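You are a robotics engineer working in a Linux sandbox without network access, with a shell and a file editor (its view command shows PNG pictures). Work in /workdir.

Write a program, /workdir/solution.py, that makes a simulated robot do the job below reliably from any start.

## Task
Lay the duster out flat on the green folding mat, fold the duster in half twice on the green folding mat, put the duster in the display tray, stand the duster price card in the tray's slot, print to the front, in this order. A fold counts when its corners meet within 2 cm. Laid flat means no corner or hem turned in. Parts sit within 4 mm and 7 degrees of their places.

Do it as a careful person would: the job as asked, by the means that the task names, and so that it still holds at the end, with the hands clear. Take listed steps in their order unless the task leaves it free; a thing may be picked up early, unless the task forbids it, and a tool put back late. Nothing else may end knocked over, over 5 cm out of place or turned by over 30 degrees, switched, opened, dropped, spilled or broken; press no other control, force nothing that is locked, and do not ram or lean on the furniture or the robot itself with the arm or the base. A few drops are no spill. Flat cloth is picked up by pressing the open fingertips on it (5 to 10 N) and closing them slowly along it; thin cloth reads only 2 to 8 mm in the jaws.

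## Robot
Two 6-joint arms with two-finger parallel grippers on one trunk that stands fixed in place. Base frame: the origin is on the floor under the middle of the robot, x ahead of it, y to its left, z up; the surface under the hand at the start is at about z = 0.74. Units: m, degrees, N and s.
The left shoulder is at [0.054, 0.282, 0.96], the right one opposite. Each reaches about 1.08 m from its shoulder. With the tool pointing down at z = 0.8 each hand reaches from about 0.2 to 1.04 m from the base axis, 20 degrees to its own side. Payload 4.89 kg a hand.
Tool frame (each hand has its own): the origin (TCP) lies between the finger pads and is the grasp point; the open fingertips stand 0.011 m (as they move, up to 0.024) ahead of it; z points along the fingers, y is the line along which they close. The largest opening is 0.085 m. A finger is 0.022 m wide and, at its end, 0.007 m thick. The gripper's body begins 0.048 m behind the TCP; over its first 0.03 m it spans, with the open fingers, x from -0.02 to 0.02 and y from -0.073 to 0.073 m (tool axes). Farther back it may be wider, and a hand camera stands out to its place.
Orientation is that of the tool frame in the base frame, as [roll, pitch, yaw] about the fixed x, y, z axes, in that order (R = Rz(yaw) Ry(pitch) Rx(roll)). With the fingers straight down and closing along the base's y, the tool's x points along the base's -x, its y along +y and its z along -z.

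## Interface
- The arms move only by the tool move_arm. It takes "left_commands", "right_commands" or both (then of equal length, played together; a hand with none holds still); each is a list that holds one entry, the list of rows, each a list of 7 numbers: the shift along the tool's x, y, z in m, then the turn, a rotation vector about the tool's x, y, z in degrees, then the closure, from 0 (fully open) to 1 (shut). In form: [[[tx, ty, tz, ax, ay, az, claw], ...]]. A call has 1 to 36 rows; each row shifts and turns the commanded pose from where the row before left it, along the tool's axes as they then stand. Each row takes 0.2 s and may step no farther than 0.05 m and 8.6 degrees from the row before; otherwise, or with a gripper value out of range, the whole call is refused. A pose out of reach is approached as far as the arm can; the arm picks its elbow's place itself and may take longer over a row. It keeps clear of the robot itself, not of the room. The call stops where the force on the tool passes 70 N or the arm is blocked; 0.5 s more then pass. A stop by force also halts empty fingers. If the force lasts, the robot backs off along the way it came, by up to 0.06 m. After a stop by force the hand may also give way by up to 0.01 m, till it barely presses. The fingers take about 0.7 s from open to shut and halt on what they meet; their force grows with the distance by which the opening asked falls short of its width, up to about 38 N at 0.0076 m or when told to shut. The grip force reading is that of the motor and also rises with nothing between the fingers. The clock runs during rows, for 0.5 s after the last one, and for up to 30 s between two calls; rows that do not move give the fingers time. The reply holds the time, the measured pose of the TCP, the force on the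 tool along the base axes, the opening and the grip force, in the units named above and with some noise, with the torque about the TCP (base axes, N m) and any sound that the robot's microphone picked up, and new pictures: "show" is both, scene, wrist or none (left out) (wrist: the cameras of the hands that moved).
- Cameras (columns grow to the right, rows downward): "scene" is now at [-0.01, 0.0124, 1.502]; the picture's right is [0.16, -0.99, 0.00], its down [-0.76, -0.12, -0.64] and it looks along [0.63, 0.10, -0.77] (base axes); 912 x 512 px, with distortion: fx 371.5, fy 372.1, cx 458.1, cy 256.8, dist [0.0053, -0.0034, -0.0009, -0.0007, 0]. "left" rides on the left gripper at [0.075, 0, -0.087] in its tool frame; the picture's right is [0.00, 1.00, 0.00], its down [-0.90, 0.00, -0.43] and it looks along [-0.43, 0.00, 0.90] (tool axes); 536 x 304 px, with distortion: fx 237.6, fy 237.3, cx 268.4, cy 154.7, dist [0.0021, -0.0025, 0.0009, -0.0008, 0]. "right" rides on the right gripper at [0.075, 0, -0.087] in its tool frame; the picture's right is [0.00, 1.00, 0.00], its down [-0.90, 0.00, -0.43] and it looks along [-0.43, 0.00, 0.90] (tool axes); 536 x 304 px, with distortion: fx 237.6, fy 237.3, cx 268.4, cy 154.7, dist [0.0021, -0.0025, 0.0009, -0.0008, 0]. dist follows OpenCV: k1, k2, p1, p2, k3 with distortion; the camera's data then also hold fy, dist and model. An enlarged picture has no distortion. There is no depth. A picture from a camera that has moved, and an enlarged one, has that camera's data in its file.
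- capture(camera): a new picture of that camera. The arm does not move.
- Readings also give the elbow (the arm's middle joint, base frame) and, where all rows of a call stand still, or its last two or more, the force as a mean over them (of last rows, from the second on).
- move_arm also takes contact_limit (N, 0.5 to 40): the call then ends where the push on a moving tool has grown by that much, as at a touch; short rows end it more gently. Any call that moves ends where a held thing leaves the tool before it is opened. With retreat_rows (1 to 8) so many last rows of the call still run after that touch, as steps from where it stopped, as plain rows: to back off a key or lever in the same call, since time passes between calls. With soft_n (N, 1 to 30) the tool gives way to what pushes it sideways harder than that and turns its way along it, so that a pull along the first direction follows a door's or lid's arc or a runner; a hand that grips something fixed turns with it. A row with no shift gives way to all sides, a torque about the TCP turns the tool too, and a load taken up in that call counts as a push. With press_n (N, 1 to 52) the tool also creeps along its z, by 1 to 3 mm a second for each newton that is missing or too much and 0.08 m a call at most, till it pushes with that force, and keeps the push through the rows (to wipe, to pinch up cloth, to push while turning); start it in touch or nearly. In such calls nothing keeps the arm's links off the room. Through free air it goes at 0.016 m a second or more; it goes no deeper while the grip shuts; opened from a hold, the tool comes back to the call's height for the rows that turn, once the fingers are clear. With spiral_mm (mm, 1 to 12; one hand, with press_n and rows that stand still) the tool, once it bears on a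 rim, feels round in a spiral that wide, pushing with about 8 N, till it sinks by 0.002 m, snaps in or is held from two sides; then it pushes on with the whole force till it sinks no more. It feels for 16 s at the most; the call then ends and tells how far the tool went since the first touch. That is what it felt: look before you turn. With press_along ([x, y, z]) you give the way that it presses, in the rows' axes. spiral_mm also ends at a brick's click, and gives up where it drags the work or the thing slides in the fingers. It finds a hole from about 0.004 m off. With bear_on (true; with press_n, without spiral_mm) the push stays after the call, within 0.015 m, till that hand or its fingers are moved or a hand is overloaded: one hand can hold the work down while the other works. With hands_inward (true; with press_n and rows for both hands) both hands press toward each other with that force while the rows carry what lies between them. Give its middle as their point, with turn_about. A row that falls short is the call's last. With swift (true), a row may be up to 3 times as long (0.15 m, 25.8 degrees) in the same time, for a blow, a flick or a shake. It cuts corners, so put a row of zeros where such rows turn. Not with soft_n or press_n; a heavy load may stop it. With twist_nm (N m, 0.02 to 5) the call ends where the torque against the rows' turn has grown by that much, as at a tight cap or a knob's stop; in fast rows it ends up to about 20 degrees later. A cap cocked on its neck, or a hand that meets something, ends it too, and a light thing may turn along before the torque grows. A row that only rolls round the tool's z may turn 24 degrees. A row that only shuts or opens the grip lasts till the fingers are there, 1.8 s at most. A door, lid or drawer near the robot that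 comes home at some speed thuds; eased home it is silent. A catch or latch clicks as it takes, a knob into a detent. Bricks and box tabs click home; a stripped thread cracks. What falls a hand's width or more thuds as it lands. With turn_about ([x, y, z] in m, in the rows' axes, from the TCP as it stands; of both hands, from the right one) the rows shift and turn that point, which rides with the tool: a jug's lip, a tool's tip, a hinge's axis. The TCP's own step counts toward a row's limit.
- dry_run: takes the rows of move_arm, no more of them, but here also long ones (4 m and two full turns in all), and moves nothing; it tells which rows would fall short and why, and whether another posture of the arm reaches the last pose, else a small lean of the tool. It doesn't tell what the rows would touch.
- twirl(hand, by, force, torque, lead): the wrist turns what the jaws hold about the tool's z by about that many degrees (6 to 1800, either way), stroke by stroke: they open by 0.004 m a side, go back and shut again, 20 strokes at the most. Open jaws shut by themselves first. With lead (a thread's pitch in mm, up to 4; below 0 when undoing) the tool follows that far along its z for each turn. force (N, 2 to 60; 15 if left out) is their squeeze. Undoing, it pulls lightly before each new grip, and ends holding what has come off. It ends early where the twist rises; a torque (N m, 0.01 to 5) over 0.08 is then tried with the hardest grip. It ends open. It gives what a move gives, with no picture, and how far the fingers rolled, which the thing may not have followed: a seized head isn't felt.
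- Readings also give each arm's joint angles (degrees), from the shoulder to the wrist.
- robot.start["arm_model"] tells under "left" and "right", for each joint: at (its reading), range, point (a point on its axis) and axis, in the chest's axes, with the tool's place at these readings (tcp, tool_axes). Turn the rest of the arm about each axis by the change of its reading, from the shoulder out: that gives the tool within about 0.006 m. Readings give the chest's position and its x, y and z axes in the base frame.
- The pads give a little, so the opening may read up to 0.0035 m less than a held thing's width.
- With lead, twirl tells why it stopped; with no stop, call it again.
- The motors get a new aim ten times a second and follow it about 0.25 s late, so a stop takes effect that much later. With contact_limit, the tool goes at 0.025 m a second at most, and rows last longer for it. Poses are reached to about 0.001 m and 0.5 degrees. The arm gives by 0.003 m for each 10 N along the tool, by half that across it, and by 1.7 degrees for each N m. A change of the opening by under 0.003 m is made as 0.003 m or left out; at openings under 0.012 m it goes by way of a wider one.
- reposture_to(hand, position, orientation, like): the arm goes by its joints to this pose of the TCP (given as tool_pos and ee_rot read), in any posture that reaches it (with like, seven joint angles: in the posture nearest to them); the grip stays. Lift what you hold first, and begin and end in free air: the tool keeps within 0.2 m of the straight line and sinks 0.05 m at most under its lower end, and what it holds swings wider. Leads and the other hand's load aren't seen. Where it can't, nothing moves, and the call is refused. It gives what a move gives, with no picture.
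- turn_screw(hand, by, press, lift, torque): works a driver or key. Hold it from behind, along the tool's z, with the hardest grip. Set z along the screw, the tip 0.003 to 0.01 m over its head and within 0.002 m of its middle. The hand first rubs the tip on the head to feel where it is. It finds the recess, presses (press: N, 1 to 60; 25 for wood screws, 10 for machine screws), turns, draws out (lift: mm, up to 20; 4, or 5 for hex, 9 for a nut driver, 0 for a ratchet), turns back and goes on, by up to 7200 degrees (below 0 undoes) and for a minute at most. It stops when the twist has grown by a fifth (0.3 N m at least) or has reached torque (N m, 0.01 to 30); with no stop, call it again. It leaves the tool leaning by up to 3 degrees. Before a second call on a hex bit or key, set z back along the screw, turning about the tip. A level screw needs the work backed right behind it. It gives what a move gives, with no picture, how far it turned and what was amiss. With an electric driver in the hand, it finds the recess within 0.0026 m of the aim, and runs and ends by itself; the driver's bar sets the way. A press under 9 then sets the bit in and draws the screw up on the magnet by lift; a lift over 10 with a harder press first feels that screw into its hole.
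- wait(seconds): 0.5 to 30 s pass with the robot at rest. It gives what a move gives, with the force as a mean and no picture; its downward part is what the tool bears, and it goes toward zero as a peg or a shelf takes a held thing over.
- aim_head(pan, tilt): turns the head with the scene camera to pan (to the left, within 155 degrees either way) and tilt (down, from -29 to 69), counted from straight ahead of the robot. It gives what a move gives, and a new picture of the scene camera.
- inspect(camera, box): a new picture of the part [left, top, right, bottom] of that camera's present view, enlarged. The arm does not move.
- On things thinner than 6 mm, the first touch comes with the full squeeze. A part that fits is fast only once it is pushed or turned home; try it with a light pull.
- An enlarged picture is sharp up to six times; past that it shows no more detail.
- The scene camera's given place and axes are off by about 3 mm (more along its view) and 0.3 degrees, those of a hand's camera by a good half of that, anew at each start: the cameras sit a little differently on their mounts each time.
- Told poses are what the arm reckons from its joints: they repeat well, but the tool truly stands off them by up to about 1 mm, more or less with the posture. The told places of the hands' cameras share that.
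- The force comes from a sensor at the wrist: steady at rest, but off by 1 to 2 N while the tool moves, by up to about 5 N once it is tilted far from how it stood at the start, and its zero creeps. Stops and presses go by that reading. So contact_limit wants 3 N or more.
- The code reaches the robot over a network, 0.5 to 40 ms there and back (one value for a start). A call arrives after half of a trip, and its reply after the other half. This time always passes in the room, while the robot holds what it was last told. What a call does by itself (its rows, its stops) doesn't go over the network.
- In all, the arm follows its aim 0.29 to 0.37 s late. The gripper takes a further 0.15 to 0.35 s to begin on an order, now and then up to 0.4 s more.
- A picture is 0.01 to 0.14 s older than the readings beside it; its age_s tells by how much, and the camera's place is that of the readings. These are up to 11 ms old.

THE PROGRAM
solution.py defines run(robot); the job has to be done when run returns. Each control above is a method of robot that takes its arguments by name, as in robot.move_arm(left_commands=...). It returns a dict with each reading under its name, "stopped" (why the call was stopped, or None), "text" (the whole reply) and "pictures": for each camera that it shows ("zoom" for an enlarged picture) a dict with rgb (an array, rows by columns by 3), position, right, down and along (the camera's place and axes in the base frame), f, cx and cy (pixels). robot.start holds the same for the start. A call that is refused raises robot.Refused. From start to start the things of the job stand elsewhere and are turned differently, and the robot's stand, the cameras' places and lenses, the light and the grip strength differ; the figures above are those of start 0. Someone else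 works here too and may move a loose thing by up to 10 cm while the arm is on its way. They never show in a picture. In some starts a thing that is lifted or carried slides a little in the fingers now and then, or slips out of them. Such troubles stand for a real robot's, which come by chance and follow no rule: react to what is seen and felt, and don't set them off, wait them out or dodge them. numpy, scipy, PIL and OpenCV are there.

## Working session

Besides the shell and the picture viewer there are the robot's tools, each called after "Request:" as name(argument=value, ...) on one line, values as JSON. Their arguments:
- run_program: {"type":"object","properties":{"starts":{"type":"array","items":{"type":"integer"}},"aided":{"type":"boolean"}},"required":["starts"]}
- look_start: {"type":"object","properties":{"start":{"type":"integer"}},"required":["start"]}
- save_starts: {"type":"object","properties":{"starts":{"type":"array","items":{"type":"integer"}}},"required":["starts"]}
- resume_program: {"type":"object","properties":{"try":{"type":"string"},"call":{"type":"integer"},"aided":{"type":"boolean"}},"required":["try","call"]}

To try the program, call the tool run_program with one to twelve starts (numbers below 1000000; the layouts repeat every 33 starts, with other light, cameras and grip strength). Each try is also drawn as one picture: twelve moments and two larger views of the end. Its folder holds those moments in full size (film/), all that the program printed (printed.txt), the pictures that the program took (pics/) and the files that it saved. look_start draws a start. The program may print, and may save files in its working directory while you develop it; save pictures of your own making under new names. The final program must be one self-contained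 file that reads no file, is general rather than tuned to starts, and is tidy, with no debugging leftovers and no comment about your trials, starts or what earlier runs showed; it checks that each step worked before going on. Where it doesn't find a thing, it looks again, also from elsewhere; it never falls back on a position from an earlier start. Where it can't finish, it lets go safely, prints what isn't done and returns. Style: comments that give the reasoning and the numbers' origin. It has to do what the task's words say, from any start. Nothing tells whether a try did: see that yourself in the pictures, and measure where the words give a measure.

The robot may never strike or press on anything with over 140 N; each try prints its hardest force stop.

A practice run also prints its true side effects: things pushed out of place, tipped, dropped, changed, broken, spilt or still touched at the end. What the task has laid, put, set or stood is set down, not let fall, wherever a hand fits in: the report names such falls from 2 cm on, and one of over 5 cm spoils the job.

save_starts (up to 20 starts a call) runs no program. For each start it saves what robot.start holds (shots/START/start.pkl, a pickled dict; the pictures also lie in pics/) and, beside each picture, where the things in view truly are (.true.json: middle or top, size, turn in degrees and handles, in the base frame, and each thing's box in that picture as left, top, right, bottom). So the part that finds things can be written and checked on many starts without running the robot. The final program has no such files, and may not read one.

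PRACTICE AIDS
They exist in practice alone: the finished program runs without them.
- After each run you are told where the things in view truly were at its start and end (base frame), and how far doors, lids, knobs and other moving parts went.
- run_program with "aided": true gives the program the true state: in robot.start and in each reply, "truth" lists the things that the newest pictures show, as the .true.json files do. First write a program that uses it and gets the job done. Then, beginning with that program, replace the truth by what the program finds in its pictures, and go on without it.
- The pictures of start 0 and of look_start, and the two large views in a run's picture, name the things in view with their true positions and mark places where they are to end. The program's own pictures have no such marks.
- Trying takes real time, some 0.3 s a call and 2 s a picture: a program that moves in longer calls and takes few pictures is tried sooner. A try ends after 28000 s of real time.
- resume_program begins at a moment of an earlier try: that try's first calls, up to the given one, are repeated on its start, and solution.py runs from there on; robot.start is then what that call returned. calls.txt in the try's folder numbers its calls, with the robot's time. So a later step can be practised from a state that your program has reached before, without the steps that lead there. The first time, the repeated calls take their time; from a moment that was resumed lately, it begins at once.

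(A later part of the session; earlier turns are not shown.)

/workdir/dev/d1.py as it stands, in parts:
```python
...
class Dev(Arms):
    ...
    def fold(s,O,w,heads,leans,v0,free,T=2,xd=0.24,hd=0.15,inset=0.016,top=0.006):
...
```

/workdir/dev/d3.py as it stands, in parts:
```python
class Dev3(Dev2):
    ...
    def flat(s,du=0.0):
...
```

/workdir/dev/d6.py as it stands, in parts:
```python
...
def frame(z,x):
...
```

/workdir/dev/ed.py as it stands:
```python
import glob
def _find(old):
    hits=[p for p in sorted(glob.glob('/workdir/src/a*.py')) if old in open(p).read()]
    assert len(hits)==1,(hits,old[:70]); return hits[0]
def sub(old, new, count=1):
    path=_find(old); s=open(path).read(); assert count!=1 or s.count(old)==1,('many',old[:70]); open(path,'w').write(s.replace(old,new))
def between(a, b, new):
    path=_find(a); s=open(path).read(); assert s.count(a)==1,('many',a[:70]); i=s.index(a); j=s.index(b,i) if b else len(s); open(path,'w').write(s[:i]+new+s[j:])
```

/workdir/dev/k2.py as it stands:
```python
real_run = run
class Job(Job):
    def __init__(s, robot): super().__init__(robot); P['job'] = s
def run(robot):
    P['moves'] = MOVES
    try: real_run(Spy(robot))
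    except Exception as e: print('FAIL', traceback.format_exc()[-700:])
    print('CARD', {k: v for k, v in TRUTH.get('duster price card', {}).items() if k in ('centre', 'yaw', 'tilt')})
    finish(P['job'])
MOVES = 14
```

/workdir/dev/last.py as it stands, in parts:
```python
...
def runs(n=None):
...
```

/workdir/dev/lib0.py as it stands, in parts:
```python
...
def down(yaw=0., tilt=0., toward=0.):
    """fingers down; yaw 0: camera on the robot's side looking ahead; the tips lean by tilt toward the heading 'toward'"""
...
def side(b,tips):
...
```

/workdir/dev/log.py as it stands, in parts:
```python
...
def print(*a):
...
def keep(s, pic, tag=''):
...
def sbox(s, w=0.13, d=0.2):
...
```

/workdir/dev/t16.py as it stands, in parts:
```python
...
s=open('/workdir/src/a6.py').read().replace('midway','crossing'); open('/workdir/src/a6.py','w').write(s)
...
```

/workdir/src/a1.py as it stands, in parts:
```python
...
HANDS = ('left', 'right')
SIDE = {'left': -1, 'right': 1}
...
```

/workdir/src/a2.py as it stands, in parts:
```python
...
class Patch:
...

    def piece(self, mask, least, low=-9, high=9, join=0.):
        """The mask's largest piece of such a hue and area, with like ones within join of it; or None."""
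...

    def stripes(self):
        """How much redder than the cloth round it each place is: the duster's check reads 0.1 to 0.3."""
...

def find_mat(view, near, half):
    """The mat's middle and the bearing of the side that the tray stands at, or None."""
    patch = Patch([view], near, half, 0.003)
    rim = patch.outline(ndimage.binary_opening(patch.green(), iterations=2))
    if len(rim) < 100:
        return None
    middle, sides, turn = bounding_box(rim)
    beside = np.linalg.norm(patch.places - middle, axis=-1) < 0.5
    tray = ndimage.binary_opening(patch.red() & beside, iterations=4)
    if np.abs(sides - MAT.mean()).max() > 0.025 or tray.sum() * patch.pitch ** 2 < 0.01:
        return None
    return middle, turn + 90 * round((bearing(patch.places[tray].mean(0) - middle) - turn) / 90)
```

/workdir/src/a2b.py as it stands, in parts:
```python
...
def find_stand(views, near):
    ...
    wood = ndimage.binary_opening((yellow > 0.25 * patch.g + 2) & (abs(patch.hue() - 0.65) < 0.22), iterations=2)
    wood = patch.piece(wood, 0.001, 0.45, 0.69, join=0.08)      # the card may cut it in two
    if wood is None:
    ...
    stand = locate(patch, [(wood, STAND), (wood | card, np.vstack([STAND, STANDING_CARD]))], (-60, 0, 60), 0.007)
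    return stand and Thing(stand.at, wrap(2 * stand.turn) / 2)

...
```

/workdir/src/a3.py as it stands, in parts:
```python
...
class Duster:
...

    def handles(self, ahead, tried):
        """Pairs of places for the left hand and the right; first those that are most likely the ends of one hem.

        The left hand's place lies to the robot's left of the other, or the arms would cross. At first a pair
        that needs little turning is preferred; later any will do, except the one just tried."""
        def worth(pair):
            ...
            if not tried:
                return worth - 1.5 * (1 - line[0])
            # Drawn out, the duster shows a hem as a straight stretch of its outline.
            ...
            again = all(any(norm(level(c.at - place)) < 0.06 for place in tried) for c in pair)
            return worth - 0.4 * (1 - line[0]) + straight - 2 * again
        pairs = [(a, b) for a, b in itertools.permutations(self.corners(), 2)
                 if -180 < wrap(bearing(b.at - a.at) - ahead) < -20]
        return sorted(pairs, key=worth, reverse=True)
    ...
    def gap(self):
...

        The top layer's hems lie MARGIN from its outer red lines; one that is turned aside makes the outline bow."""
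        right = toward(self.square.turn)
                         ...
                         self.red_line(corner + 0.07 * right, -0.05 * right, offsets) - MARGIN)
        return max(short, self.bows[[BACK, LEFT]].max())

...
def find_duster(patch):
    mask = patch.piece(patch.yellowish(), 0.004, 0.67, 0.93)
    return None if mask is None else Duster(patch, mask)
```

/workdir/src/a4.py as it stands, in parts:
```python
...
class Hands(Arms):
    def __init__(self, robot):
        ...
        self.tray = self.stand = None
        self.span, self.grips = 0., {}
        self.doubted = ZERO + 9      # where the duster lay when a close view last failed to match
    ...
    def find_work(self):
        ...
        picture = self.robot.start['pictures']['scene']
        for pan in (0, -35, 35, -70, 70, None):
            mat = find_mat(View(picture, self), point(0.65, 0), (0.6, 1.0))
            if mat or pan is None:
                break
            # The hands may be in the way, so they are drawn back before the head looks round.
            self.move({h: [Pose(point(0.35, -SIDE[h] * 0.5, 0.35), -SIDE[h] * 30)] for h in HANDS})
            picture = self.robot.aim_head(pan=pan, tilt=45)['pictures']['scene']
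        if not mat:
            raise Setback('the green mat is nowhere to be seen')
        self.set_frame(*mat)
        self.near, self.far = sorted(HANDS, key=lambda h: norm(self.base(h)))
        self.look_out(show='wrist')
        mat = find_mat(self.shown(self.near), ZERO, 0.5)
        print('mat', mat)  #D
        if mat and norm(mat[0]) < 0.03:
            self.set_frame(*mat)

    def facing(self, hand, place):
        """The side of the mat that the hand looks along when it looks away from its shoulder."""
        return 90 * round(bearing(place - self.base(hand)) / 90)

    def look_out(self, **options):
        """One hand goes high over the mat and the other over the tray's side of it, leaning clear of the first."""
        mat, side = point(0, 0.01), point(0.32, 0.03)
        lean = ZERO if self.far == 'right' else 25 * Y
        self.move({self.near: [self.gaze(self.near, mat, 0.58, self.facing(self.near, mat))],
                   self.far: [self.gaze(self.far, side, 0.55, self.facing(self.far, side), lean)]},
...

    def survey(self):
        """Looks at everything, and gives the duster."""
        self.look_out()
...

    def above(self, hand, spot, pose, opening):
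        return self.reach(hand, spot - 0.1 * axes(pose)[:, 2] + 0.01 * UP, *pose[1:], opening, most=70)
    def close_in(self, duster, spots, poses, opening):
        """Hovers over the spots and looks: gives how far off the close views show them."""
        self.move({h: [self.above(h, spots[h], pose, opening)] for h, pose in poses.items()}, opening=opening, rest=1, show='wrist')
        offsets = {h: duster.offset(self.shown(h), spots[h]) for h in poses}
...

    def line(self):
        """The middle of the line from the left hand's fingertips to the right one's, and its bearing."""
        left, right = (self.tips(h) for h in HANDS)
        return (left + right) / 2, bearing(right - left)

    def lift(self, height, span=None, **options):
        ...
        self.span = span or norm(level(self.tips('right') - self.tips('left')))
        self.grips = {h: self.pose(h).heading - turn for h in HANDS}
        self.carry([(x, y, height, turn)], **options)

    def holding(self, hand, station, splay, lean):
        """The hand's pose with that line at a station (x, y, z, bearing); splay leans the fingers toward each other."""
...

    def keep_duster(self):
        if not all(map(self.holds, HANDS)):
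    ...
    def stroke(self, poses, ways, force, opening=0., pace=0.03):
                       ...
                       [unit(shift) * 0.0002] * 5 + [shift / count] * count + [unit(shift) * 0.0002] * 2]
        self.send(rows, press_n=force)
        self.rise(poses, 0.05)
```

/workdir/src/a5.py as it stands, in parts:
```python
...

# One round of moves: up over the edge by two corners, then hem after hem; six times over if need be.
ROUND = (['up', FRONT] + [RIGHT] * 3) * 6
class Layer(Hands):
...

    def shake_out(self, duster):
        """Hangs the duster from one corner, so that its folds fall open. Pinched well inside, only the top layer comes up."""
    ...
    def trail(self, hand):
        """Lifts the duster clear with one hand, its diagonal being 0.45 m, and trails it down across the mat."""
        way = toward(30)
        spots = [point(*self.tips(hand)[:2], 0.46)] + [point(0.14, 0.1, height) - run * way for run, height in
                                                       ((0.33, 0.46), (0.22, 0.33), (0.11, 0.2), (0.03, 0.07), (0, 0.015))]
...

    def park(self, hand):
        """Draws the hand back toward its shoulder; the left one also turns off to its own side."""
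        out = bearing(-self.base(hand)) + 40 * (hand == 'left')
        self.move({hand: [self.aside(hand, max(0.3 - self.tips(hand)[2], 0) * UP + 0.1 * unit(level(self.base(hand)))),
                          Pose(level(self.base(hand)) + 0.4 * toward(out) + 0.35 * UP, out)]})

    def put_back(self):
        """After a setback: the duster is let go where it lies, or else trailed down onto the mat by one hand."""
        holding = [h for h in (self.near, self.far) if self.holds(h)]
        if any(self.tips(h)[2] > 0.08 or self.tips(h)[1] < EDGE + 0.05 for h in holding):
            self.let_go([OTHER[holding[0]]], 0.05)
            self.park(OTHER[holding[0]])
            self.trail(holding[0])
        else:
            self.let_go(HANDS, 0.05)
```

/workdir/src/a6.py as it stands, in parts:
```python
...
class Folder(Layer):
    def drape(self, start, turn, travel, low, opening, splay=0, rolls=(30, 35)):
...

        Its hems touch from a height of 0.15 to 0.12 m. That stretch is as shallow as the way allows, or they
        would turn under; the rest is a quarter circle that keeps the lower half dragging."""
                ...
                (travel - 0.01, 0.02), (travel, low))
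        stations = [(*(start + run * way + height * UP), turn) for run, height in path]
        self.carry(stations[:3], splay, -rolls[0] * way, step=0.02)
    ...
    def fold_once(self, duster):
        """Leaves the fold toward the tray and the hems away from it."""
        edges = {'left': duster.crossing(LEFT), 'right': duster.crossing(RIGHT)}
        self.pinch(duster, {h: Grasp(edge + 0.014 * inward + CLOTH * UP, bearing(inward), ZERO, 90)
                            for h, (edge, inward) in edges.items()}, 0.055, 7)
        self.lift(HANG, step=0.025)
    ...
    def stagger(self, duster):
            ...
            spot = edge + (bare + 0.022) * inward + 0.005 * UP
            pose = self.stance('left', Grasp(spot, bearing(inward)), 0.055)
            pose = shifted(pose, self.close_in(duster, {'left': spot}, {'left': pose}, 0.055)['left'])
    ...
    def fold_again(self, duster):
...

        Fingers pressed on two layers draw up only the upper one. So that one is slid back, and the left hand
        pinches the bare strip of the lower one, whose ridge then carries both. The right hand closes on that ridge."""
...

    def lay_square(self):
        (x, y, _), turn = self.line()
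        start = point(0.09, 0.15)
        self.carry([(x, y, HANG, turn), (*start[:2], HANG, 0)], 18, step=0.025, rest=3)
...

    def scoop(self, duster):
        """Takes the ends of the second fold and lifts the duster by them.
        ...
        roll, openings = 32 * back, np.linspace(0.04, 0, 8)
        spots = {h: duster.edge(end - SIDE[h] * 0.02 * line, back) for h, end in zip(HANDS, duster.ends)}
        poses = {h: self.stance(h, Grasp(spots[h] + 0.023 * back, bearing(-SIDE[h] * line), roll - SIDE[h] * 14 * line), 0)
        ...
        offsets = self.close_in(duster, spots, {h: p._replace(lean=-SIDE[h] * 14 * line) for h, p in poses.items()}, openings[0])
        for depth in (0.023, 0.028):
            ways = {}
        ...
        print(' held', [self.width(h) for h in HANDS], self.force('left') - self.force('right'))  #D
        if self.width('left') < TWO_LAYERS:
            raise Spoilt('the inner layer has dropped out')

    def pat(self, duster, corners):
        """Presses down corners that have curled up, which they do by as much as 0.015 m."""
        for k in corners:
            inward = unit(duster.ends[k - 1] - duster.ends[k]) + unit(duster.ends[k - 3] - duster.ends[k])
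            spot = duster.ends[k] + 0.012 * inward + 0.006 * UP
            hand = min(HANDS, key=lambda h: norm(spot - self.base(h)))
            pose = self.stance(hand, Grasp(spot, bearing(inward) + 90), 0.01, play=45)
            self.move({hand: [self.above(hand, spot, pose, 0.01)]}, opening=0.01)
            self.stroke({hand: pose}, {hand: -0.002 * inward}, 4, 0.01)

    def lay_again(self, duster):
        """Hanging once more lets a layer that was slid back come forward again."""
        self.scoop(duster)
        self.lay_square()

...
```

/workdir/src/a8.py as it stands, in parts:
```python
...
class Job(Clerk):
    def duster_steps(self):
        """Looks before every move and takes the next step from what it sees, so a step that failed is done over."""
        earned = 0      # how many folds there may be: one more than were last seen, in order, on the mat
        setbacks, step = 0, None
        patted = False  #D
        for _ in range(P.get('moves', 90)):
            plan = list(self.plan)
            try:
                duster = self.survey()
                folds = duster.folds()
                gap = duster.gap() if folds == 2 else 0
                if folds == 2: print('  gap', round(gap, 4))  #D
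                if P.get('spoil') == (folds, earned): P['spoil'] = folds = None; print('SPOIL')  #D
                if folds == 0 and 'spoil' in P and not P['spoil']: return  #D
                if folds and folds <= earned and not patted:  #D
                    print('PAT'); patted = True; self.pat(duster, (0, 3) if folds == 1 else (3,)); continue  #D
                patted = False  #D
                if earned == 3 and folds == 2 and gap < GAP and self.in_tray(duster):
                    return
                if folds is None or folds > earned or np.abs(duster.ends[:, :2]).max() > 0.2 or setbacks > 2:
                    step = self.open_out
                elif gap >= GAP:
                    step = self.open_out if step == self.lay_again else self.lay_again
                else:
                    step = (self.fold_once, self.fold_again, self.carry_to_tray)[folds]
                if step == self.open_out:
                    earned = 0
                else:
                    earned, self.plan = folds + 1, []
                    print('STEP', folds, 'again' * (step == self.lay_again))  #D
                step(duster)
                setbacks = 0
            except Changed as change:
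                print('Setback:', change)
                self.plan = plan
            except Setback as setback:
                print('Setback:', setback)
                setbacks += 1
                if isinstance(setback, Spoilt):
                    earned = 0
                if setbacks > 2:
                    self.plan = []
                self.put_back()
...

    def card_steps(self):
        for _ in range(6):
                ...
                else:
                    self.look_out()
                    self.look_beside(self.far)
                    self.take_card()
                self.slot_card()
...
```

View /workdir/view/v.png

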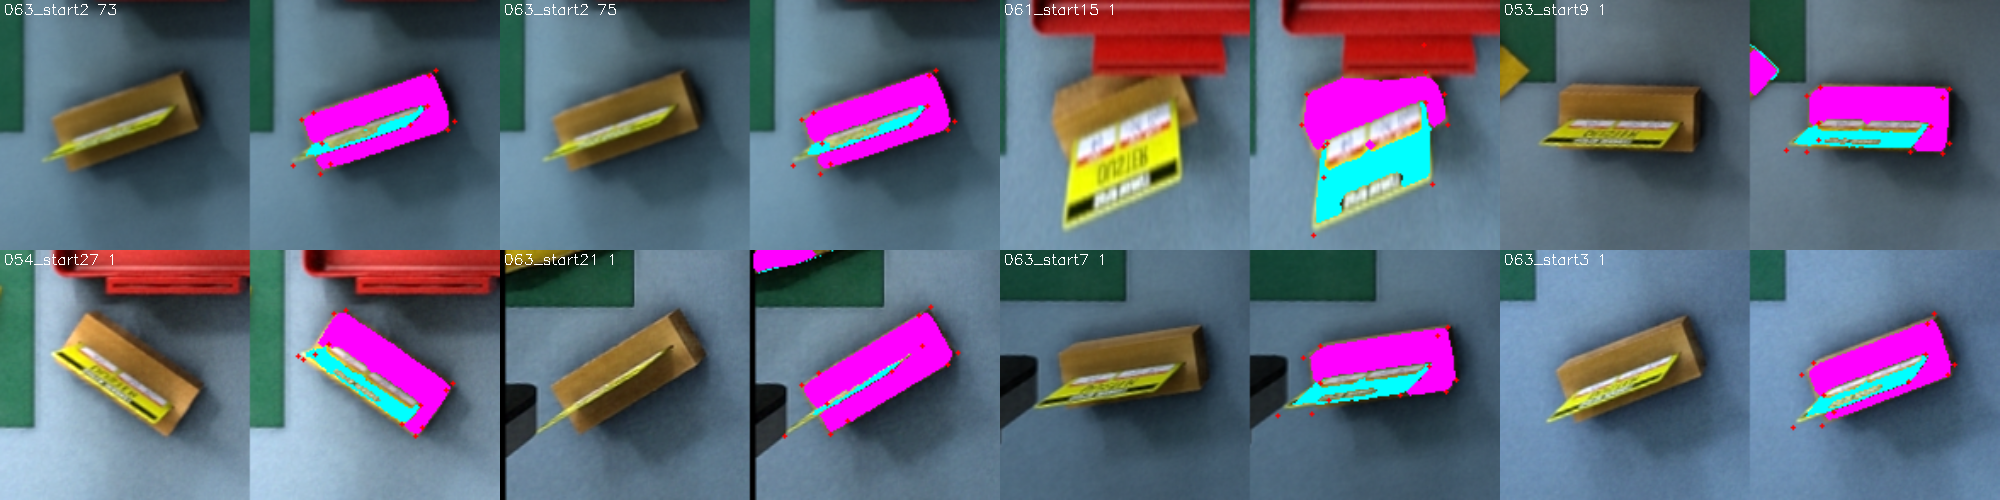

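```bash
cd /workdir/dev; cat > t34.py <<'EOF'
from v4 import *
G=src('a1','a2','a2b'); G['P']={}; G['print']=lambda *a:0
W=[];D=[];C=[]
for n in (51,52,53,54,60,61,62,63):
  for d in runs(n):
    S=store(d); T=[e['truth']['card stand'] for e in S if 'card stand' in e['truth']]
    for k,e in enumerate(S):
        if e['tag'] in ('hang0','hang2','peek') or (e['tag'] in('beside','survey0','survey1') and k>12): continue
        F=Fr(e['frame']); v=G['View'](e['pic'],F)
        if T:
            c=F.local(T[-1]['centre'])*[1,1,0]; al=toward(T[-1]['yaw']-bearing(F.frame[:,0]))
            p=G['Patch']([v],c+0.022*UP,(0.055,0.022),0.0015,al,across(al)); y=np.minimum(p.r,p.g)-p.b
            m=ndimage.binary_opening((y>0.25*p.g+2)&(abs(p.hue()-0.65)<0.22),iterations=2)
            if m.mean()>0.35: W.append((np.median(p.hue()[m]),np.median(p.b[m]/p.g[m]),n,int(d.split('start')[-1]),k))
        t=e['truth'].get('duster')
        if t and k%3==0:
            p=G['Patch']([v],F.local(t['centre']),0.04,0.002); m=p.yellowish()
            if m.mean()>0.5: D.append((np.median(p.hue()[m]),np.median(p.b[m]/p.g[m])))
W=np.array(W);D=np.array(D); q=[0,1,5,50,95,99,100]
print(len(W),np.percentile(W[:,:2],q,axis=0).T.round(2)); print(len(D),np.percentile(D,q,axis=0).T.round(2)); print(W[W[:,1]<0.3].round(2)[:20]); print(W[W[:,0]>0.69].round(2)[:20])
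EOF
python3 t34.py
```

```text
427 [[0.53 0.54 0.55 0.6  0.67 0.7  0.83]
 [0.26 0.3  0.33 0.39 0.54 0.6  0.64]]
298 [[0.71 0.71 0.72 0.79 0.85 0.87 0.89]
 [0.08 0.09 0.1  0.18 0.24 0.29 0.36]]
[[ 0.66  0.26 53.    6.    5.  ]
 [ 0.64  0.29 53.    6.   19.  ]
 [ 0.66  0.27 53.    6.   72.  ]
 [ 0.64  0.27 53.    6.   91.  ]
 [ 0.55  0.26 53.   10.   28.  ]]
[[  0.83   0.39  51.   231.    38.  ]
 [  0.7    0.39  60.    21.     3.  ]
 [  0.7    0.39  60.    21.     8.  ]
 [  0.7    0.4   63.    21.     3.  ]
 [  0.7    0.39  63.    21.     8.  ]]
```

```bash
cd /workdir/dev; cat >> t34.py <<'EOF'
for a in (0.5,1): print(a,np.percentile(W[:,0]-a*W[:,1],q).round(2),np.percentile(D[:,0]-a*D[:,1],q).round(2))
EOF
python3 t34.py | tail -2; python3 v9.py 63 2 74,76 2 400; python3 - <<'EOF'
from v4 import *
G=src('a1','a2','a2b'); G['P']={}
S=store('/workdir/runs/063_start2')
for k in (74,76):
    e=S[k]; F=Fr(e['frame']); v=G['View'](e['pic'],F); p=G['Patch']([v],point(0.3,0.183,0.022),0.07,0.0015); y=np.minimum(p.r,p.g)-p.b
    m=ndimage.binary_opening((y>0.25*p.g+2)&(abs(p.hue()-0.65)<0.22),iterations=2); print(m.sum()*p.pitch**2,np.percentile(p.hue()[m],[10,50,90]),np.median(p.rgb[m],0))
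    print(G['find_stand']([v],point(0.3,0.183)),G['P'])
EOF
```

```text
0.5 [0.25 0.27 0.3  0.41 0.48 0.51 0.63] [0.6  0.62 0.64 0.7  0.77 0.8  0.81]
1 [-0.06 -0.01  0.04  0.21  0.29  0.35  0.44] [0.48 0.51 0.52 0.62 0.72 0.75 0.77]
0.00509625 [0.62608825 0.68522936 0.72498618] [75.625  60.5625 26.    ]
None {}
0.00519075 [0.62760967 0.68388516 0.72375492] [86.4375  69.92969 30.125  ]
None {}
```

View /workdir/view/v.png

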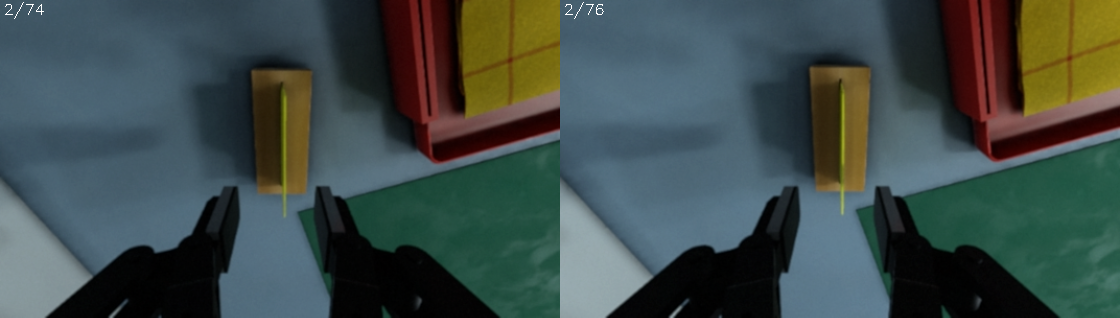

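```bash
cd /workdir; rm -rf src_old; cp -r src src_old; cd dev; python3 - <<'EOF'
from ed import *
# ---- colours
between("    def piece(self, mask, least,", "    def stripes(self):", '''    def pale(self):
        """Tells the wood, which scores up to 0.51 here, from the duster's fuller yellow, which scores 0.6 or more."""
        return self.hue() - 0.5 * self.b / np.maximum(self.g, 1) < 0.56

    def piece(self, mask, least, colour=None, join=0.):
        """The mask's largest piece that is mostly of this colour, with like ones within join of it; None under the least area."""
        closed = cv2.morphologyEx(mask.astype(np.uint8), cv2.MORPH_CLOSE, np.ones((5, 5), np.uint8))
        count, labels, stats, middles = cv2.connectedComponentsWithStats(closed)
        areas = stats[:, 4] * self.pitch ** 2
        like = [k for k in range(1, count) if areas[k] > least / 8 and (colour is None or colour[labels == k].mean() > 0.5)]
        main = max(like, key=areas.__getitem__, default=0)
        like = [k for k in like if norm(middles[k] - middles[main]) * self.pitch <= join]
        return ndimage.binary_fill_holes(np.isin(labels, like)) if areas[like].sum() > least else None

''')
sub("mask = patch.piece(patch.yellowish(), 0.004, 0.67, 0.93)", "mask = patch.piece(patch.yellowish(), 0.004, ~patch.pale() & (patch.hue() < 0.93))")
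between("    wood = patch.piece(wood, 0.001,", "    return stand and Thing", '''    wood = patch.piece(wood, 0.001, patch.pale(), join=0.08)      # the card may cut it in two
    if wood is None:
        return None
    with_card = patch.piece(wood | (yellow > 0.4 * patch.g + 4) & (patch.hue() > 0.92), 0.001)
    stand = locate(patch, [(wood, STAND), (with_card, np.vstack([STAND, STANDING_CARD]))], (-60, 0, 60), 0.007)
''')
# ---- mat
between("def find_mat(", None, '''def find_mat(view, near, half):
    """The mat's middle and the bearing of the side that the red tray stands at (of any, with no tray in view); or None."""
    patch = Patch([view], near, half, 0.003)
    rim = patch.outline(ndimage.binary_opening(patch.green(), iterations=2))
    if len(rim) < 100:
        return None
    middle, sides, turn = bounding_box(rim)
    if np.abs(sides - MAT.mean()).max() > 0.025:
        return None
    beside = np.linalg.norm(patch.places - middle, axis=-1) < 0.5
    tray = patch.places[ndimage.binary_opening(patch.red() & beside, iterations=4)]
    sided = len(tray) * patch.pitch ** 2 > 0.01
    return middle, turn + (90 * round((bearing(tray.mean(0) - middle) - turn) / 90) if sided else 0), sided
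''')
sub('''"""The mat's middle and the bearing of the side that the red tray stands at (of any, with no tray in view); or None."""''',
    '''"""The mat's middle, the bearing of a side, and whether that is known to be the red tray's side; or None."""''')
between("        for pan in (0, -35, 35, -70, 70, None):", "    def facing(self", '''        for pan in (0, -35, 35, -70, 70, None):
            middle, turn, sided = find_mat(View(picture, self), point(0.65, 0), (0.6, 1.0)) or (ZERO, 0, False)
            if sided:
                break
            if pan is None:
                raise Setback('green mat and tray are nowhere to be seen')
            # The hands may be in the way, so they are drawn back before the head looks round.
            self.move({h: [Pose(point(0.35, -SIDE[h] * 0.5, 0.35), -SIDE[h] * 30)] for h in HANDS})
            picture = self.robot.aim_head(pan=pan, tilt=45)['pictures']['scene']
        self.set_frame(middle, turn)
        self.near, self.far = sorted(HANDS, key=lambda h: norm(self.base(h)))
        # From the table's end the left hand reaches only the mat's front and its tray side. Then the hands
        # change places, the right one reaching over the left, and the work keeps to that corner of the mat.
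        self.flank = norm(level(self.base('left') - point(-0.14, 0.135))) > 1.1
        self.west, self.east = HANDS[::-1] if self.flank else HANDS      # away from the tray, and toward it
        self.lane = 180 * self.flank                                     # the bearing from the left hand to the right one
        self.home = point(0.025, -0.025) * self.flank                    # where the flat duster's middle goes
        self.back = 0.07 if self.flank else 0.135                        # how far back both hands get
        self.look_out(show='wrist')
        mat = find_mat(self.shown(self.near), ZERO, 0.5)
        print('mat', mat)  #D
        if mat and norm(mat[0]) < 0.03:
            self.set_frame(*mat[:2])
        self.seek()

''')
sub('''    def survey(self):
        """Looks at everything''', '''    def seek(self):
        """Finds tray and card stand. From aside the card can hide its stand, so the right hand also looks from above."""
        self.look_out()
        view = self.look_beside(self.far)
        for place in (point(0.3, 0.15), point(0.25, 0.3), point(0.4, 0)):
            if self.tray and self.stand:
                break
            self.approach({'right': [self.gaze('right', place, 0.42, 180)]}, rest=1)
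            view = self.look_beside('right')
        return view

    def survey(self):
        """Looks at everything''')
# ---- approach / park
sub('''    def above(self, hand, spot, pose, opening):''', '''    def park(self, hand):
        """Draws the hand back toward its shoulder; the left one also turns off to its own side."""
        out = bearing(-self.base(hand)) + 40 * (hand == 'left')
        self.move({hand: [self.aside(hand, max(0.3 - self.tips(hand)[2], 0) * UP + 0.1 * unit(level(self.base(hand)))),
                          Pose(level(self.base(hand)) + 0.4 * toward(out) + 0.35 * UP, out)]})

    def approach(self, ways, then=None, **options):
        """Moves the hands. An idle one draws back first if it is in the way of that, or of the poses to come then."""
        for h in HANDS:
            if h not in ways and not self.holds(h) and self.meet({h: way + ([then[h]] if then else []) for h, way in ways.items()}):
                print('  park', h)  #D
                self.park(h)
        return self.move(ways, **options)

    def above(self, hand, spot, pose, opening):''')
between('''    def park(self, hand):
        """Draws the hand back toward its shoulder; the left one also turns off to its own side."""
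        out = bearing(-self.base(hand)) + 40 * (hand == 'left')
        self.move({hand: [self.aside(hand, max(0.3 - self.tips(hand)[2], 0) * UP + 0.1 * unit(level(self.base(hand)))),
                          Pose(level(self.base(hand)) + 0.4 * toward(out) + 0.35 * UP, out)]})

    def put_back''', "    def put_back", "") if False else None
p='/workdir/src/a5.py'; s=open(p).read(); i=s.index("    def park(self"); j=s.index("    def put_back"); open(p,'w').write(s[:i]+s[j:])
sub("        self.move({h: [self.above(h, spots[h], pose, opening)] for h, pose in poses.items()}, opening=opening, rest=1, show='wrist')",
    "        self.approach({h: [self.above(h, spots[h], pose, opening)] for h, pose in poses.items()}, poses,\n                      opening=opening, rest=1, show='wrist')")
# ---- carrying
between("    def holding(self, hand, station", "    def keep_duster(self):", '''    def holding(self, hand, station, splay, lean, dodge):
        """The hand's pose with that line at a station (x, y, z, bearing); splay leans the fingers toward each other."""
        *middle, turn = station
        along = SIDE[hand] * toward(turn)
        lean = lean - (splay + dodge[hand == 'right']) * along
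        if hand == 'left' and dodge[2]:
            lean = lean + max(dodge[2] - lean @ Y, 0) * Y
        return self.reach(hand, middle + along * self.span / 2, self.grips[hand] + turn, lean, most=75)

    def carry(self, stations, splay=0, lean=ZERO, step=0.03, **options):
        """Takes the line through stations. The fingers lean as asked, or less where tray or card are in the way."""
        def poses(station, dodge):
            options = [[self.holding(h, station, splay, share * lean, dodge) for h in HANDS] for share in np.linspace(1, 0, 6)]
            return max(options, key=lambda pair: min(0.006, *(self.clearance(pose, 0.03) for pose in pair)))
        # Ways to keep the arms apart: more splay for the left hand and the right, and how far the left one
        # leans back to duck under the right arm. What has served in this hold is tried first.
        dodges = [(0, 0, 0), (12, 12, 0), (24, 24, 0)]
        if self.flank:
            dodges[1:1] = [(0, 0, 45), (0, 0, 60)] if self.crossed() else [(14, -14, 0), (24, -14, 0)]
        for dodge in [self.dodge] * any(self.dodge) + dodges:
            ways = dict(zip(HANDS, zip(*(poses(station, dodge) for station in stations))))
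            if not self.meet(ways):
                break
        else:
            raise Setback('the arms would be in each other\\'s way')
        self.dodge = dodge
        if any(dodge): print('  dodge', dodge)  #D
        arrived = self.move(ways, step, **options)
        self.keep_duster()
        if not arrived:
            raise Setback('the hands could not follow their way')

    def crossed(self):
        return abs(wrap(self.line()[1])) > 45

''')
sub("        self.span, self.grips = 0., {}", "        self.span, self.grips, self.dodge = 0., {}, ()")
sub("        self.grips = {h: self.pose(h).heading - turn for h in HANDS}\n", "        self.grips, self.dodge = {h: self.pose(h).heading - turn for h in HANDS}, ()\n")
sub('''    def line(self):
        """The middle of the line from the left hand's fingertips to the right one's, and its bearing."""
        left, right = (self.tips(h) for h in HANDS)
        return (left + right) / 2, bearing(right - left)''', '''    def line(self):
        """The middle of the line from the left hand's fingertips to the right one's, and its bearing (-90 to 270)."""
        left, right = (self.tips(h) for h in HANDS)
        return (left + right) / 2, 90 + wrap(bearing(right - left) - 90)''')
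sub('''    def crossed(self):
        return abs(wrap(self.line()[1])) > 45

''','')
sub("if self.crossed() else", "if stations[-1][3] > 45 else")
# ---- handles
sub("    def handles(self, ahead, tried):", "    def handles(self, lane, tried):")
sub('''        The left hand's place lies to the robot's left of the other, or the arms would cross. At first a pair
        that needs little turning is preferred; later any will do, except the one just tried."""''',
'''        The line between them will be turned to the bearing lane. It may start from as far as 25 degrees beyond
        straight back, or the arms would cross. At first a pair that needs little turning is preferred; later
        any will do, except the one just tried."""''')
sub("worth - 1.5 * (1 - line[0])", "worth - 1.5 * (1 - line @ toward(lane))")
sub("worth - 0.4 * (1 - line[0])", "worth - 0.4 * (1 - line @ toward(lane))")
sub("if -180 < wrap(bearing(b.at - a.at) - ahead) < -20]", "if abs(wrap(bearing(b.at - a.at) - 35 - lane * 110 / 180)) < 80]")
# ---- laying out
between("# One round of moves", "    def shake_out(self", '''# Up over the edge by two corners, then hem after hem; six times over if need be.
ROUND = (['up', 'front'] + ['side'] * 3) * 6


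class Layer(Hands):
    def __init__(self, robot):
        super().__init__(robot)
        self.plan, self.tried, self.shakes = list(ROUND), [], 0

    def open_out(self, duster):
        """The next move toward laying the duster flat. When the plan has run out, it is shaken out for a new round."""
        spread = duster.area / DUSTER ** 2
        if abs(duster.middle[0]) > 0.17 or (self.plan[:1] == ['peel'] and spread < 0.37):
            self.plan = []
        if self.plan and spread > 0.5 and (duster.rim[:, 1] < EDGE + 0.01).sum() > 50:
            print('PULL')  #D
            return self.pull_back(duster)
        # Below a spread of two thirds the hems cannot be told; above it there is no fold left to peel open.
        while self.plan and self.plan[0] in (('front', 'side') if spread < 0.66 else ('peel',)):
            self.plan.pop(0)
        if not self.plan:
            print('SHAKE')  #D
            self.plan = list(ROUND)
            return self.shake_out(duster)
        move = self.plan.pop(0)
        print('OFF' + move[0] if move in ('front', 'side') else move.upper())  #D
        if move == 'up':
            self.draw_up(duster, duster.handles(self.lane, self.tried)[:12])
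        elif move == 'peel':      # pinched well inside, only the upper layer's corners come up
            self.draw_up(duster, [[Corner(end + 0.036 * duster.inward(end), duster.inward(end), 1) for end in duster.ends[[0, 3]]]])
        else:
            self.draw_off(duster, FRONT if move == 'front' else LEFT if self.flank else RIGHT)

    def draw_up(self, duster, pairs):
        """Hangs the duster in front of the table by the first pair of corners that can be had, and draws it up over the edge."""
        for pair in pairs:
            grasps = {h: Grasp(corner.at + 0.016 * corner.inward, bearing(corner.inward), ZERO,
                               wrap(bearing(-Y - SIDE[h] * toward(self.lane)) - bearing(corner.inward))) for h, corner in zip(HANDS, pair)}
            if self.can(grasps, 0.065, play=30):
                break
            if self.flank and pair is pairs[0] and pair[0].at[1] > -0.01 and self.can({'right': grasps['left']._replace(swing=-60)}, 0.065, play=30):
                self.plan.insert(0, 'up')
                return self.fetch(duster, grasps['left']._replace(swing=-60))
        else:
            print('SHAKE')  #D
            return self.shake_out(duster)
        self.pinch(duster, grasps, 0.065, 5, play=30)
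        self.lift(0.07)
        self.span = min(self.span - 0.005, 0.275)
        self.grips = {h: g.heading + g.swing + 180 * round(wrap(self.pose(h).heading - g.heading) / 180) - self.lane
                      for h, g in grasps.items()}
        x, lane = self.home[0], self.lane
        self.carry([(x, -0.05, 0.33, 135 * self.flank), (x, EDGE - 0.07, 0.35, lane)], step=0.04, rest=2)
        self.tauten(2.5, 0.32)
        self.carry([(x, EDGE - 0.07, 0.06, lane), (x, -0.15, 0.03, lane)], step=0.04)
        self.carry([(x, self.back - 0.03, 0.025, lane), (x, self.back, 0.002, lane)], lean=30 * Y)
        self.tried = [self.tips(h) for h in HANDS]
        self.let_go(HANDS, 0.05)

    def fetch(self, duster, grasp):
        """The right hand leads a corner round the heap, to where the left one can take it."""
        print('FETCH')  #D
        self.pinch(duster, {'right': grasp}, 0.065, 5, play=30)
        heading, goal = self.pose('right').heading, point(0.15, -0.05)
        turn = np.clip(wrap(130 - grasp.heading), -75, 75)
        spots = [self.tips('right') + 0.02 * UP, (self.tips('right') + goal) / 2 + 0.03 * UP, goal + 0.02 * UP, goal + 0.004 * UP]
        self.move({'right': [self.reach('right', spot, heading + turn * k) for spot, k in zip(spots, (0, 0.5, 1, 1))]}, step=0.025)
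        self.let_go(['right'], 0.05)

    def draw_off(self, duster, hem):
        """Hangs the duster over the mat by the red line next to a hem, and trails it till that hem overhangs the edge."""
        back = toward(duster.square.turn + 90 * (hem + 1))
        edges = {self.west: duster.crossing((hem - 1) % 4, 0.89), self.east: duster.crossing((hem + 1) % 4, 0.11)}
        self.pinch(duster, {h: Grasp(edge + 0.014 * inward - 0.017 * back + CLOTH * UP, bearing(inward), ZERO, wrap(-90 * hem))
                            for h, (edge, inward) in edges.items()}, 0.055, 7)
        self.lift(0.05)
        (x, y, _), turn = self.home, self.line()[1] - self.lane
        # While it is turned to the front it keeps to the tray's side, where both hands reach it well.
        swing = [(x + 0.08 * abs(np.sin(np.radians(turn * k))), (1 - k) * (self.back + 0.005) + k * (y - 0.02), 0.3 - 0.08 * k * k, self.lane + turn * k)
                 for k in np.linspace(1, 0, 2 + int(abs(turn) / 30))]
        self.carry(swing, step=0.04, rest=2)
        self.tauten(2, self.span + 0.02)
        keep(self, self.robot.inspect(camera='scene', box=self.sbox(0.2, 0.36))['pictures']['zoom'], 'hang0')  #D
        # The lower hem touches at a height of 0.27 m. It is dragged from then on: pushed down, it would turn under.
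        path = (self.back - 0.015, 0.284), (y * 2, 0.247), (y * 1.5 - 0.09, 0.16), (y - 0.17, 0.07), (EDGE - 0.02, 0.01)
        self.carry([(x, *station, self.lane) for station in path])
        self.let_go(HANDS, 0.05)

    def pull_back(self, duster):
        """Slides the duster home by its back hem: with a hand on each end, or with the right one's open fingers on its middle."""
        right, left = duster.ends[2:]
        line = unit(right - left)
        middle = (left + right) / 2 - across(line) * DUSTER / 2
        if self.flank:
            spots, opening, play = {'right': middle + (DUSTER / 2 - 0.03) * across(line)}, 0.075, 0
        else:
            spots = {h: end + 0.025 * (-across(line) - SIDE[h] * line) for h, end in zip(HANDS, (left, right))}
            opening, play = 0, 45
        ways = {h: placed(spot - middle, Thing(self.home, -bearing(line))) - spot for h, spot in spots.items()}
        poses = {}
        for h, spot in spots.items():      # each hand leans as much as the farther end of its way needs
            far = max(ZERO, ways[h], key=lambda way: norm(spot + way - self.base(h)))
            heading = self.pose(h).heading if play else bearing(line) + 90
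            poses[h] = shifted(self.stance(h, Grasp(spot + far + 0.003 * UP, heading), opening, play), -far)
        self.approach({h: [self.reach(h, spots[h] + 0.07 * UP, *p[1:], opening)] for h, p in poses.items()}, poses, opening=opening)
        self.stroke(poses, ways, 4, opening)

''')
sub("[point(0.14, 0.1, height) - run * way", "[point(0.14, 0.1 - 0.13 * self.flank, height) - run * way")
sub("        way = toward(30)\n", "        way = toward(-20 if self.flank else 30)\n")
# ---- folding
sub("        stations = [(*(start + run * way + height * UP), turn) for run, height in path]",
    "        turn += 180 * round((self.line()[1] - turn) / 180)      # whichever way round the hands are\n        stations = [(*(start + run * way + height * UP), turn) for run, height in path]")
sub('''        edges = {'left': duster.crossing(LEFT), 'right': duster.crossing(RIGHT)}
        self.pinch(duster, {h: Grasp(edge + 0.014 * inward + CLOTH * UP, bearing(inward), ZERO, 90)
                            for h, (edge, inward) in edges.items()}, 0.055, 7)''',
'''        sides, swing = ((FRONT, BACK), 0) if self.flank else ((LEFT, RIGHT), 90)
        self.pinch(duster, {h: Grasp(edge + 0.014 * inward + CLOTH * UP, bearing(inward), ZERO, swing)
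                            for h, (edge, inward) in zip(HANDS, map(duster.crossing, sides))}, 0.055, 7)''')
between("            pose = self.stance('left', Grasp(spot, bearing(inward)), 0.055)", "            duster = self.survey()", '''            pose = self.stance(self.west, Grasp(spot, bearing(inward)), 0.055)
            pose = shifted(pose, self.close_in(duster, {self.west: spot}, {self.west: pose}, 0.055)[self.west])
            self.stroke({self.west: pose}, {self.west: (0.016 - bare + hidden) * inward}, 3, 0.055, pace=0.015)
''')
between("        Fingers pressed on two layers draw up only", "    def lay_square(self)", '''        Fingers pressed on two layers draw up only the upper one. So that one is slid back, and one hand pinches the
        bare strip of the lower one, whose ridge then carries both. The other pinches the first fold, which joins them."""
        duster, bare = self.stagger(duster)
        (edge, _), (loop, _) = duster.crossing(LEFT), duster.crossing(RIGHT)
        inward, west, east = unit(loop - edge), self.west, self.east
        spot = loop - P.get('deep', 0.01) * inward + 0.005 * UP      # so the leaning fingers' lowest edge is on the fold itself
        pose = self.stance(east, Grasp(spot, bearing(-inward), -14 * inward), 0.05)
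        strip = edge + (0.45 * bare + 0.01) * inward
        self.pinch(duster, {west: Grasp(strip + CLOTH * UP, bearing(inward), 30 * inward)}, 0.055, 7)
        self.move({west: [self.reach(west, strip + 0.004 * inward + 0.035 * UP, *self.pose(west)[1:])]}, step=0.015)
        # That lift drags the duster by some millimetres, so the second hand looks only now.
        for deeper in (0, 0.004, -0.004):
            self.move({east: [self.above(east, spot, pose, 0.05)]}, opening=0.05, rest=1, show='wrist')
            offset = duster.offset(self.shown(east), loop)
            self.touch_down({east: shifted(pose, (-0.003 * inward if offset is None else offset) - deeper * inward)}, 0.05)
            self.squeeze([east], 0.05, 5)
            if self.width(east) >= TWO_LAYERS:
                break
            self.grip([east], [0.05] * 3)
        else:
            raise Spoilt('the hand did not get both layers')
        keep(self, self.robot.capture(camera=east)['pictures'][east], 'taken')  #D
        self.lift(0.06, norm(self.tips('left') - self.tips('right')) - 0.004, splay=18, step=0.015)
        self.tauten(1.2, self.span + 0.02)
        self.lay_square()

''')
between("        start = point(0.09, 0.15)", "        Its hems" if False else "    def scoop(self", '''        start, travel = (point(0.1, 0.05), 0.195) if self.flank else (point(0.09, 0.15), 0.275)
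        self.carry([(x, y, HANG, turn), (*start[:2], HANG, self.lane)], 18, step=0.025, rest=3)
        keep(self, self.robot.inspect(camera='scene', box=self.sbox())['pictures']['zoom'], 'hang2')  #D
        self.drape(start, 0, travel, 0.012, 0.025, 18, (20, 35))

''')
sub("    def scoop(self, duster):", "    def scoop(self, duster, hands):")
between("        spots = {h: duster.edge(end - SIDE[h] * 0.02 * line", "        for depth in (0.023, 0.028):", '''        inward = dict(zip(hands, (line, -line)))
        spots = {h: duster.edge(end + 0.02 * inward[h], back) for h, end in zip(hands, duster.ends)}
        poses = {h: self.stance(h, Grasp(spots[h] + 0.023 * back, bearing(inward[h]), roll + 14 * inward[h]), 0) for h in hands}
        # Seen from an upright hand, the fold's height does not shift its place across the fold.
        offsets = self.close_in(duster, spots, {h: p._replace(lean=14 * inward[h]) for h, p in poses.items()}, openings[0])
''')
sub("        if self.width('left') < TWO_LAYERS:", "        if self.width(hands[0]) < TWO_LAYERS:")
sub('''        self.scoop(duster)
        self.lay_square()''', '''        self.scoop(duster, (self.west, self.east))
        self.lay_square()''')
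sub("        self.scoop(duster)\n", "        self.scoop(duster, HANDS)\n")
between("    def pat(self, duster, corners):", "    def lay_again(", '''    def pat(self, duster, corners):
        """Presses corners down. They curl up by as much as 0.015 m, and one that was turned in tends to turn in again."""
        for k in corners:
            inward = unit(duster.ends[k - 1] - duster.ends[k]) + unit(duster.ends[k - 3] - duster.ends[k])
            spot = duster.ends[k] + 0.012 * inward + 0.006 * UP
            hand = min(HANDS, key=lambda h: norm(spot - self.base(h)))
            pose = self.stance(hand, Grasp(spot, bearing(inward) + 90), 0, play=45)
            self.approach({hand: [self.above(hand, spot, pose, 0)]}, {hand: pose}, opening=0)
            self.stroke({hand: pose}, {hand: -0.002 * inward}, 4)

''')
sub("        self.send(rows, press_n=force)\n", "        self.send(rows, press_n=force)\n        print('  pressed', [round(self.tips(h)[2] * 1000, 1) for h in ways], [self.force(h)[2].round(1) for h in ways])  #D\n")
sub("        return max(short, self.bows[[BACK, LEFT]].max())", "        long = norm(self.ends[3] - self.ends[0]) - 0.155\n        return max(short, 1.6 * long, self.bows[[BACK, LEFT]].max())")
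sub('''The top layer's hems lie MARGIN from its outer red lines; one that is turned aside makes the outline bow."""''',
    '''The top layer's hems lie MARGIN from its outer red lines, and one that is turned aside makes the outline bow.
        With even halves the open side is 0.155 m long; what the upper half has more, the lower one lacks."""''')
# ---- job
between("        earned = 0      # how many", "    def card_steps(self):", '''        earned = 0      # how many folds there may be: one more than were last seen, in order, on the mat
        setbacks, step = 0, None
        for _ in range(P.get('moves', 70)):
            plan, before = list(self.plan), step
            try:
                duster = self.survey()
                folds = duster.folds()
                gap = duster.gap() if folds == 2 else 0
                if folds == 2: print('  gap', round(gap, 4))  #D
                if P.get('spoil') == (folds, earned): P['spoil'] = folds = None; print('SPOIL')  #D
                if folds == 0 and 'spoil' in P and not P['spoil']: return  #D
                placed_well = self.in_tray(duster) if earned == 3 else np.abs(duster.ends[:, :2]).max() < 0.2
                if folds is None or folds > earned or not placed_well or setbacks > 2:
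                    step = self.open_out
                elif gap >= GAP:
                    step = self.open_out if before == self.lay_again or earned == 3 else self.lay_again
                elif folds != 1 and before != self.pat:
                    step = self.pat
                elif earned == 3:
                    return
                else:
                    step = (self.fold_once, self.fold_again, self.carry_to_tray)[folds]
                if step == self.open_out:
                    earned = 0
                elif step == self.pat:
                    print('PAT')  #D
                else:
                    earned, self.plan = min(folds + 1, 2) + (step == self.carry_to_tray), ['peel'] + ROUND[1:]
                    print('STEP', folds, 'again' * (step == self.lay_again))  #D
                step(duster)
                setbacks = 0
            except Changed as change:
                print('Setback:', change)
                self.plan, step = plan, before
                earned = min(earned, 2)
            except Setback as setback:
                print('Setback:', setback)
                setbacks += 1
                earned = 0 if isinstance(setback, Spoilt) else min(earned, 2) if step == self.carry_to_tray else earned
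                if setbacks > 2:
                    self.plan = []
                self.put_back()
        raise Setback('the duster is not folded in the tray')

''')
sub("    def pat(self, duster, corners):", "    def pat(self, duster):")
sub('''        """Presses corners down. They curl''', '''        """Presses the free corners down. They curl''')
sub("        for k in corners:\n", "        for k in range(4) if duster.folds() == 0 else [3]:\n")
sub('''                    self.look_out()
                    self.look_beside(self.far)
                    self.take_card()''', '''                    self.seek()
                    self.take_card()''')
EOF
cd ..; sh build.sh dev/log.py dev/k2.py; cd dev; python3 t32.py | awk '{print}' | grep -c NONE;  python3 t32.py | grep -E "NONE|^63"; sed -n '/def duster_steps/,/def card_steps/p' ../src/a8.py | head -5
```

```text
2
61 15 [10.6, 8.7] NONE | [10.6, 8.7] NONE
62 15 [10.5, 10.1] NONE | [10.5, 10.1] NONE
63 0 [3.9, 5.1] [ 4 -1] -0 | [3.8, 5.2] [ 4 -1] -0 | H[3.0, 8.0] [3 0] 0
63 1 [2.5, 4.0] [-2  3] 0 | [2.4, 3.8] [-2  2] 0 | H[1.9, 5.5] [-1  1] 0
63 2 [3.5, 5.8] [ 2 -2] 0 | [3.6, 5.9] [ 2 -2] 0 | H[3.2, 8.3] [ 2 -1] 1 | H[2.9, 7.9] [2 0] 1
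63 3 [4.9, 6.8] [ 6 -5] -1 | [4.7, 6.9] [ 6 -4] -0 | H[4.1, 9.0] [-2  3] -1
63 4 [4.1, 3.2] [ 5 -1] 2 | [4.4, 3.4] [ 5 -1] 1 | H[2.5, 7.3] [2 1] -0
63 7 [7.2, 5.1] [10 -6] 1 | [7.2, 5.0] [10 -6] 1
63 9 [6.2, 4.0] [ 7 -4] 1 | [6.1, 4.4] [ 7 -5] 1 | H[3.0, 7.7] [1 0] -0
63 21 [3.4, 9.7] [0 0] 1 | [3.3, 9.5] [0 1] 1 | H[2.1, 6.6] [-1 -1] 0 | H[2.0, 6.0] [-1 -1] 1
63 22 [2.1, 2.1] [-1 -1] 0 | [2.1, 2.1] [-1 -1] 0 | H[1.7, 6.0] [-1  0] 0
63 29 [5.1, 3.4] [ 7 -5] 1 | [5.5, 3.5] [ 6 -6] 1
63 30 [4.0, 5.5] [ 4 -1] 0 | [3.7, 5.2] [ 3 -1] 1 | H[2.8, 8.0] [0 0] 1 | H[2.3, 6.8] [0 0] -0
63 31 [5.4, 4.0] [ 7 -1] -0 | [5.0, 3.8] [2 0] 5
    def duster_steps(self):
        """Looks before every move and takes the next step from what it sees, so a step that failed is done over."""
        earned = 0      # how many folds there may be: one more than were last seen, in order, on the mat
        setbacks, step = 0, None
        for _ in range(P.get('moves', 70)):
```

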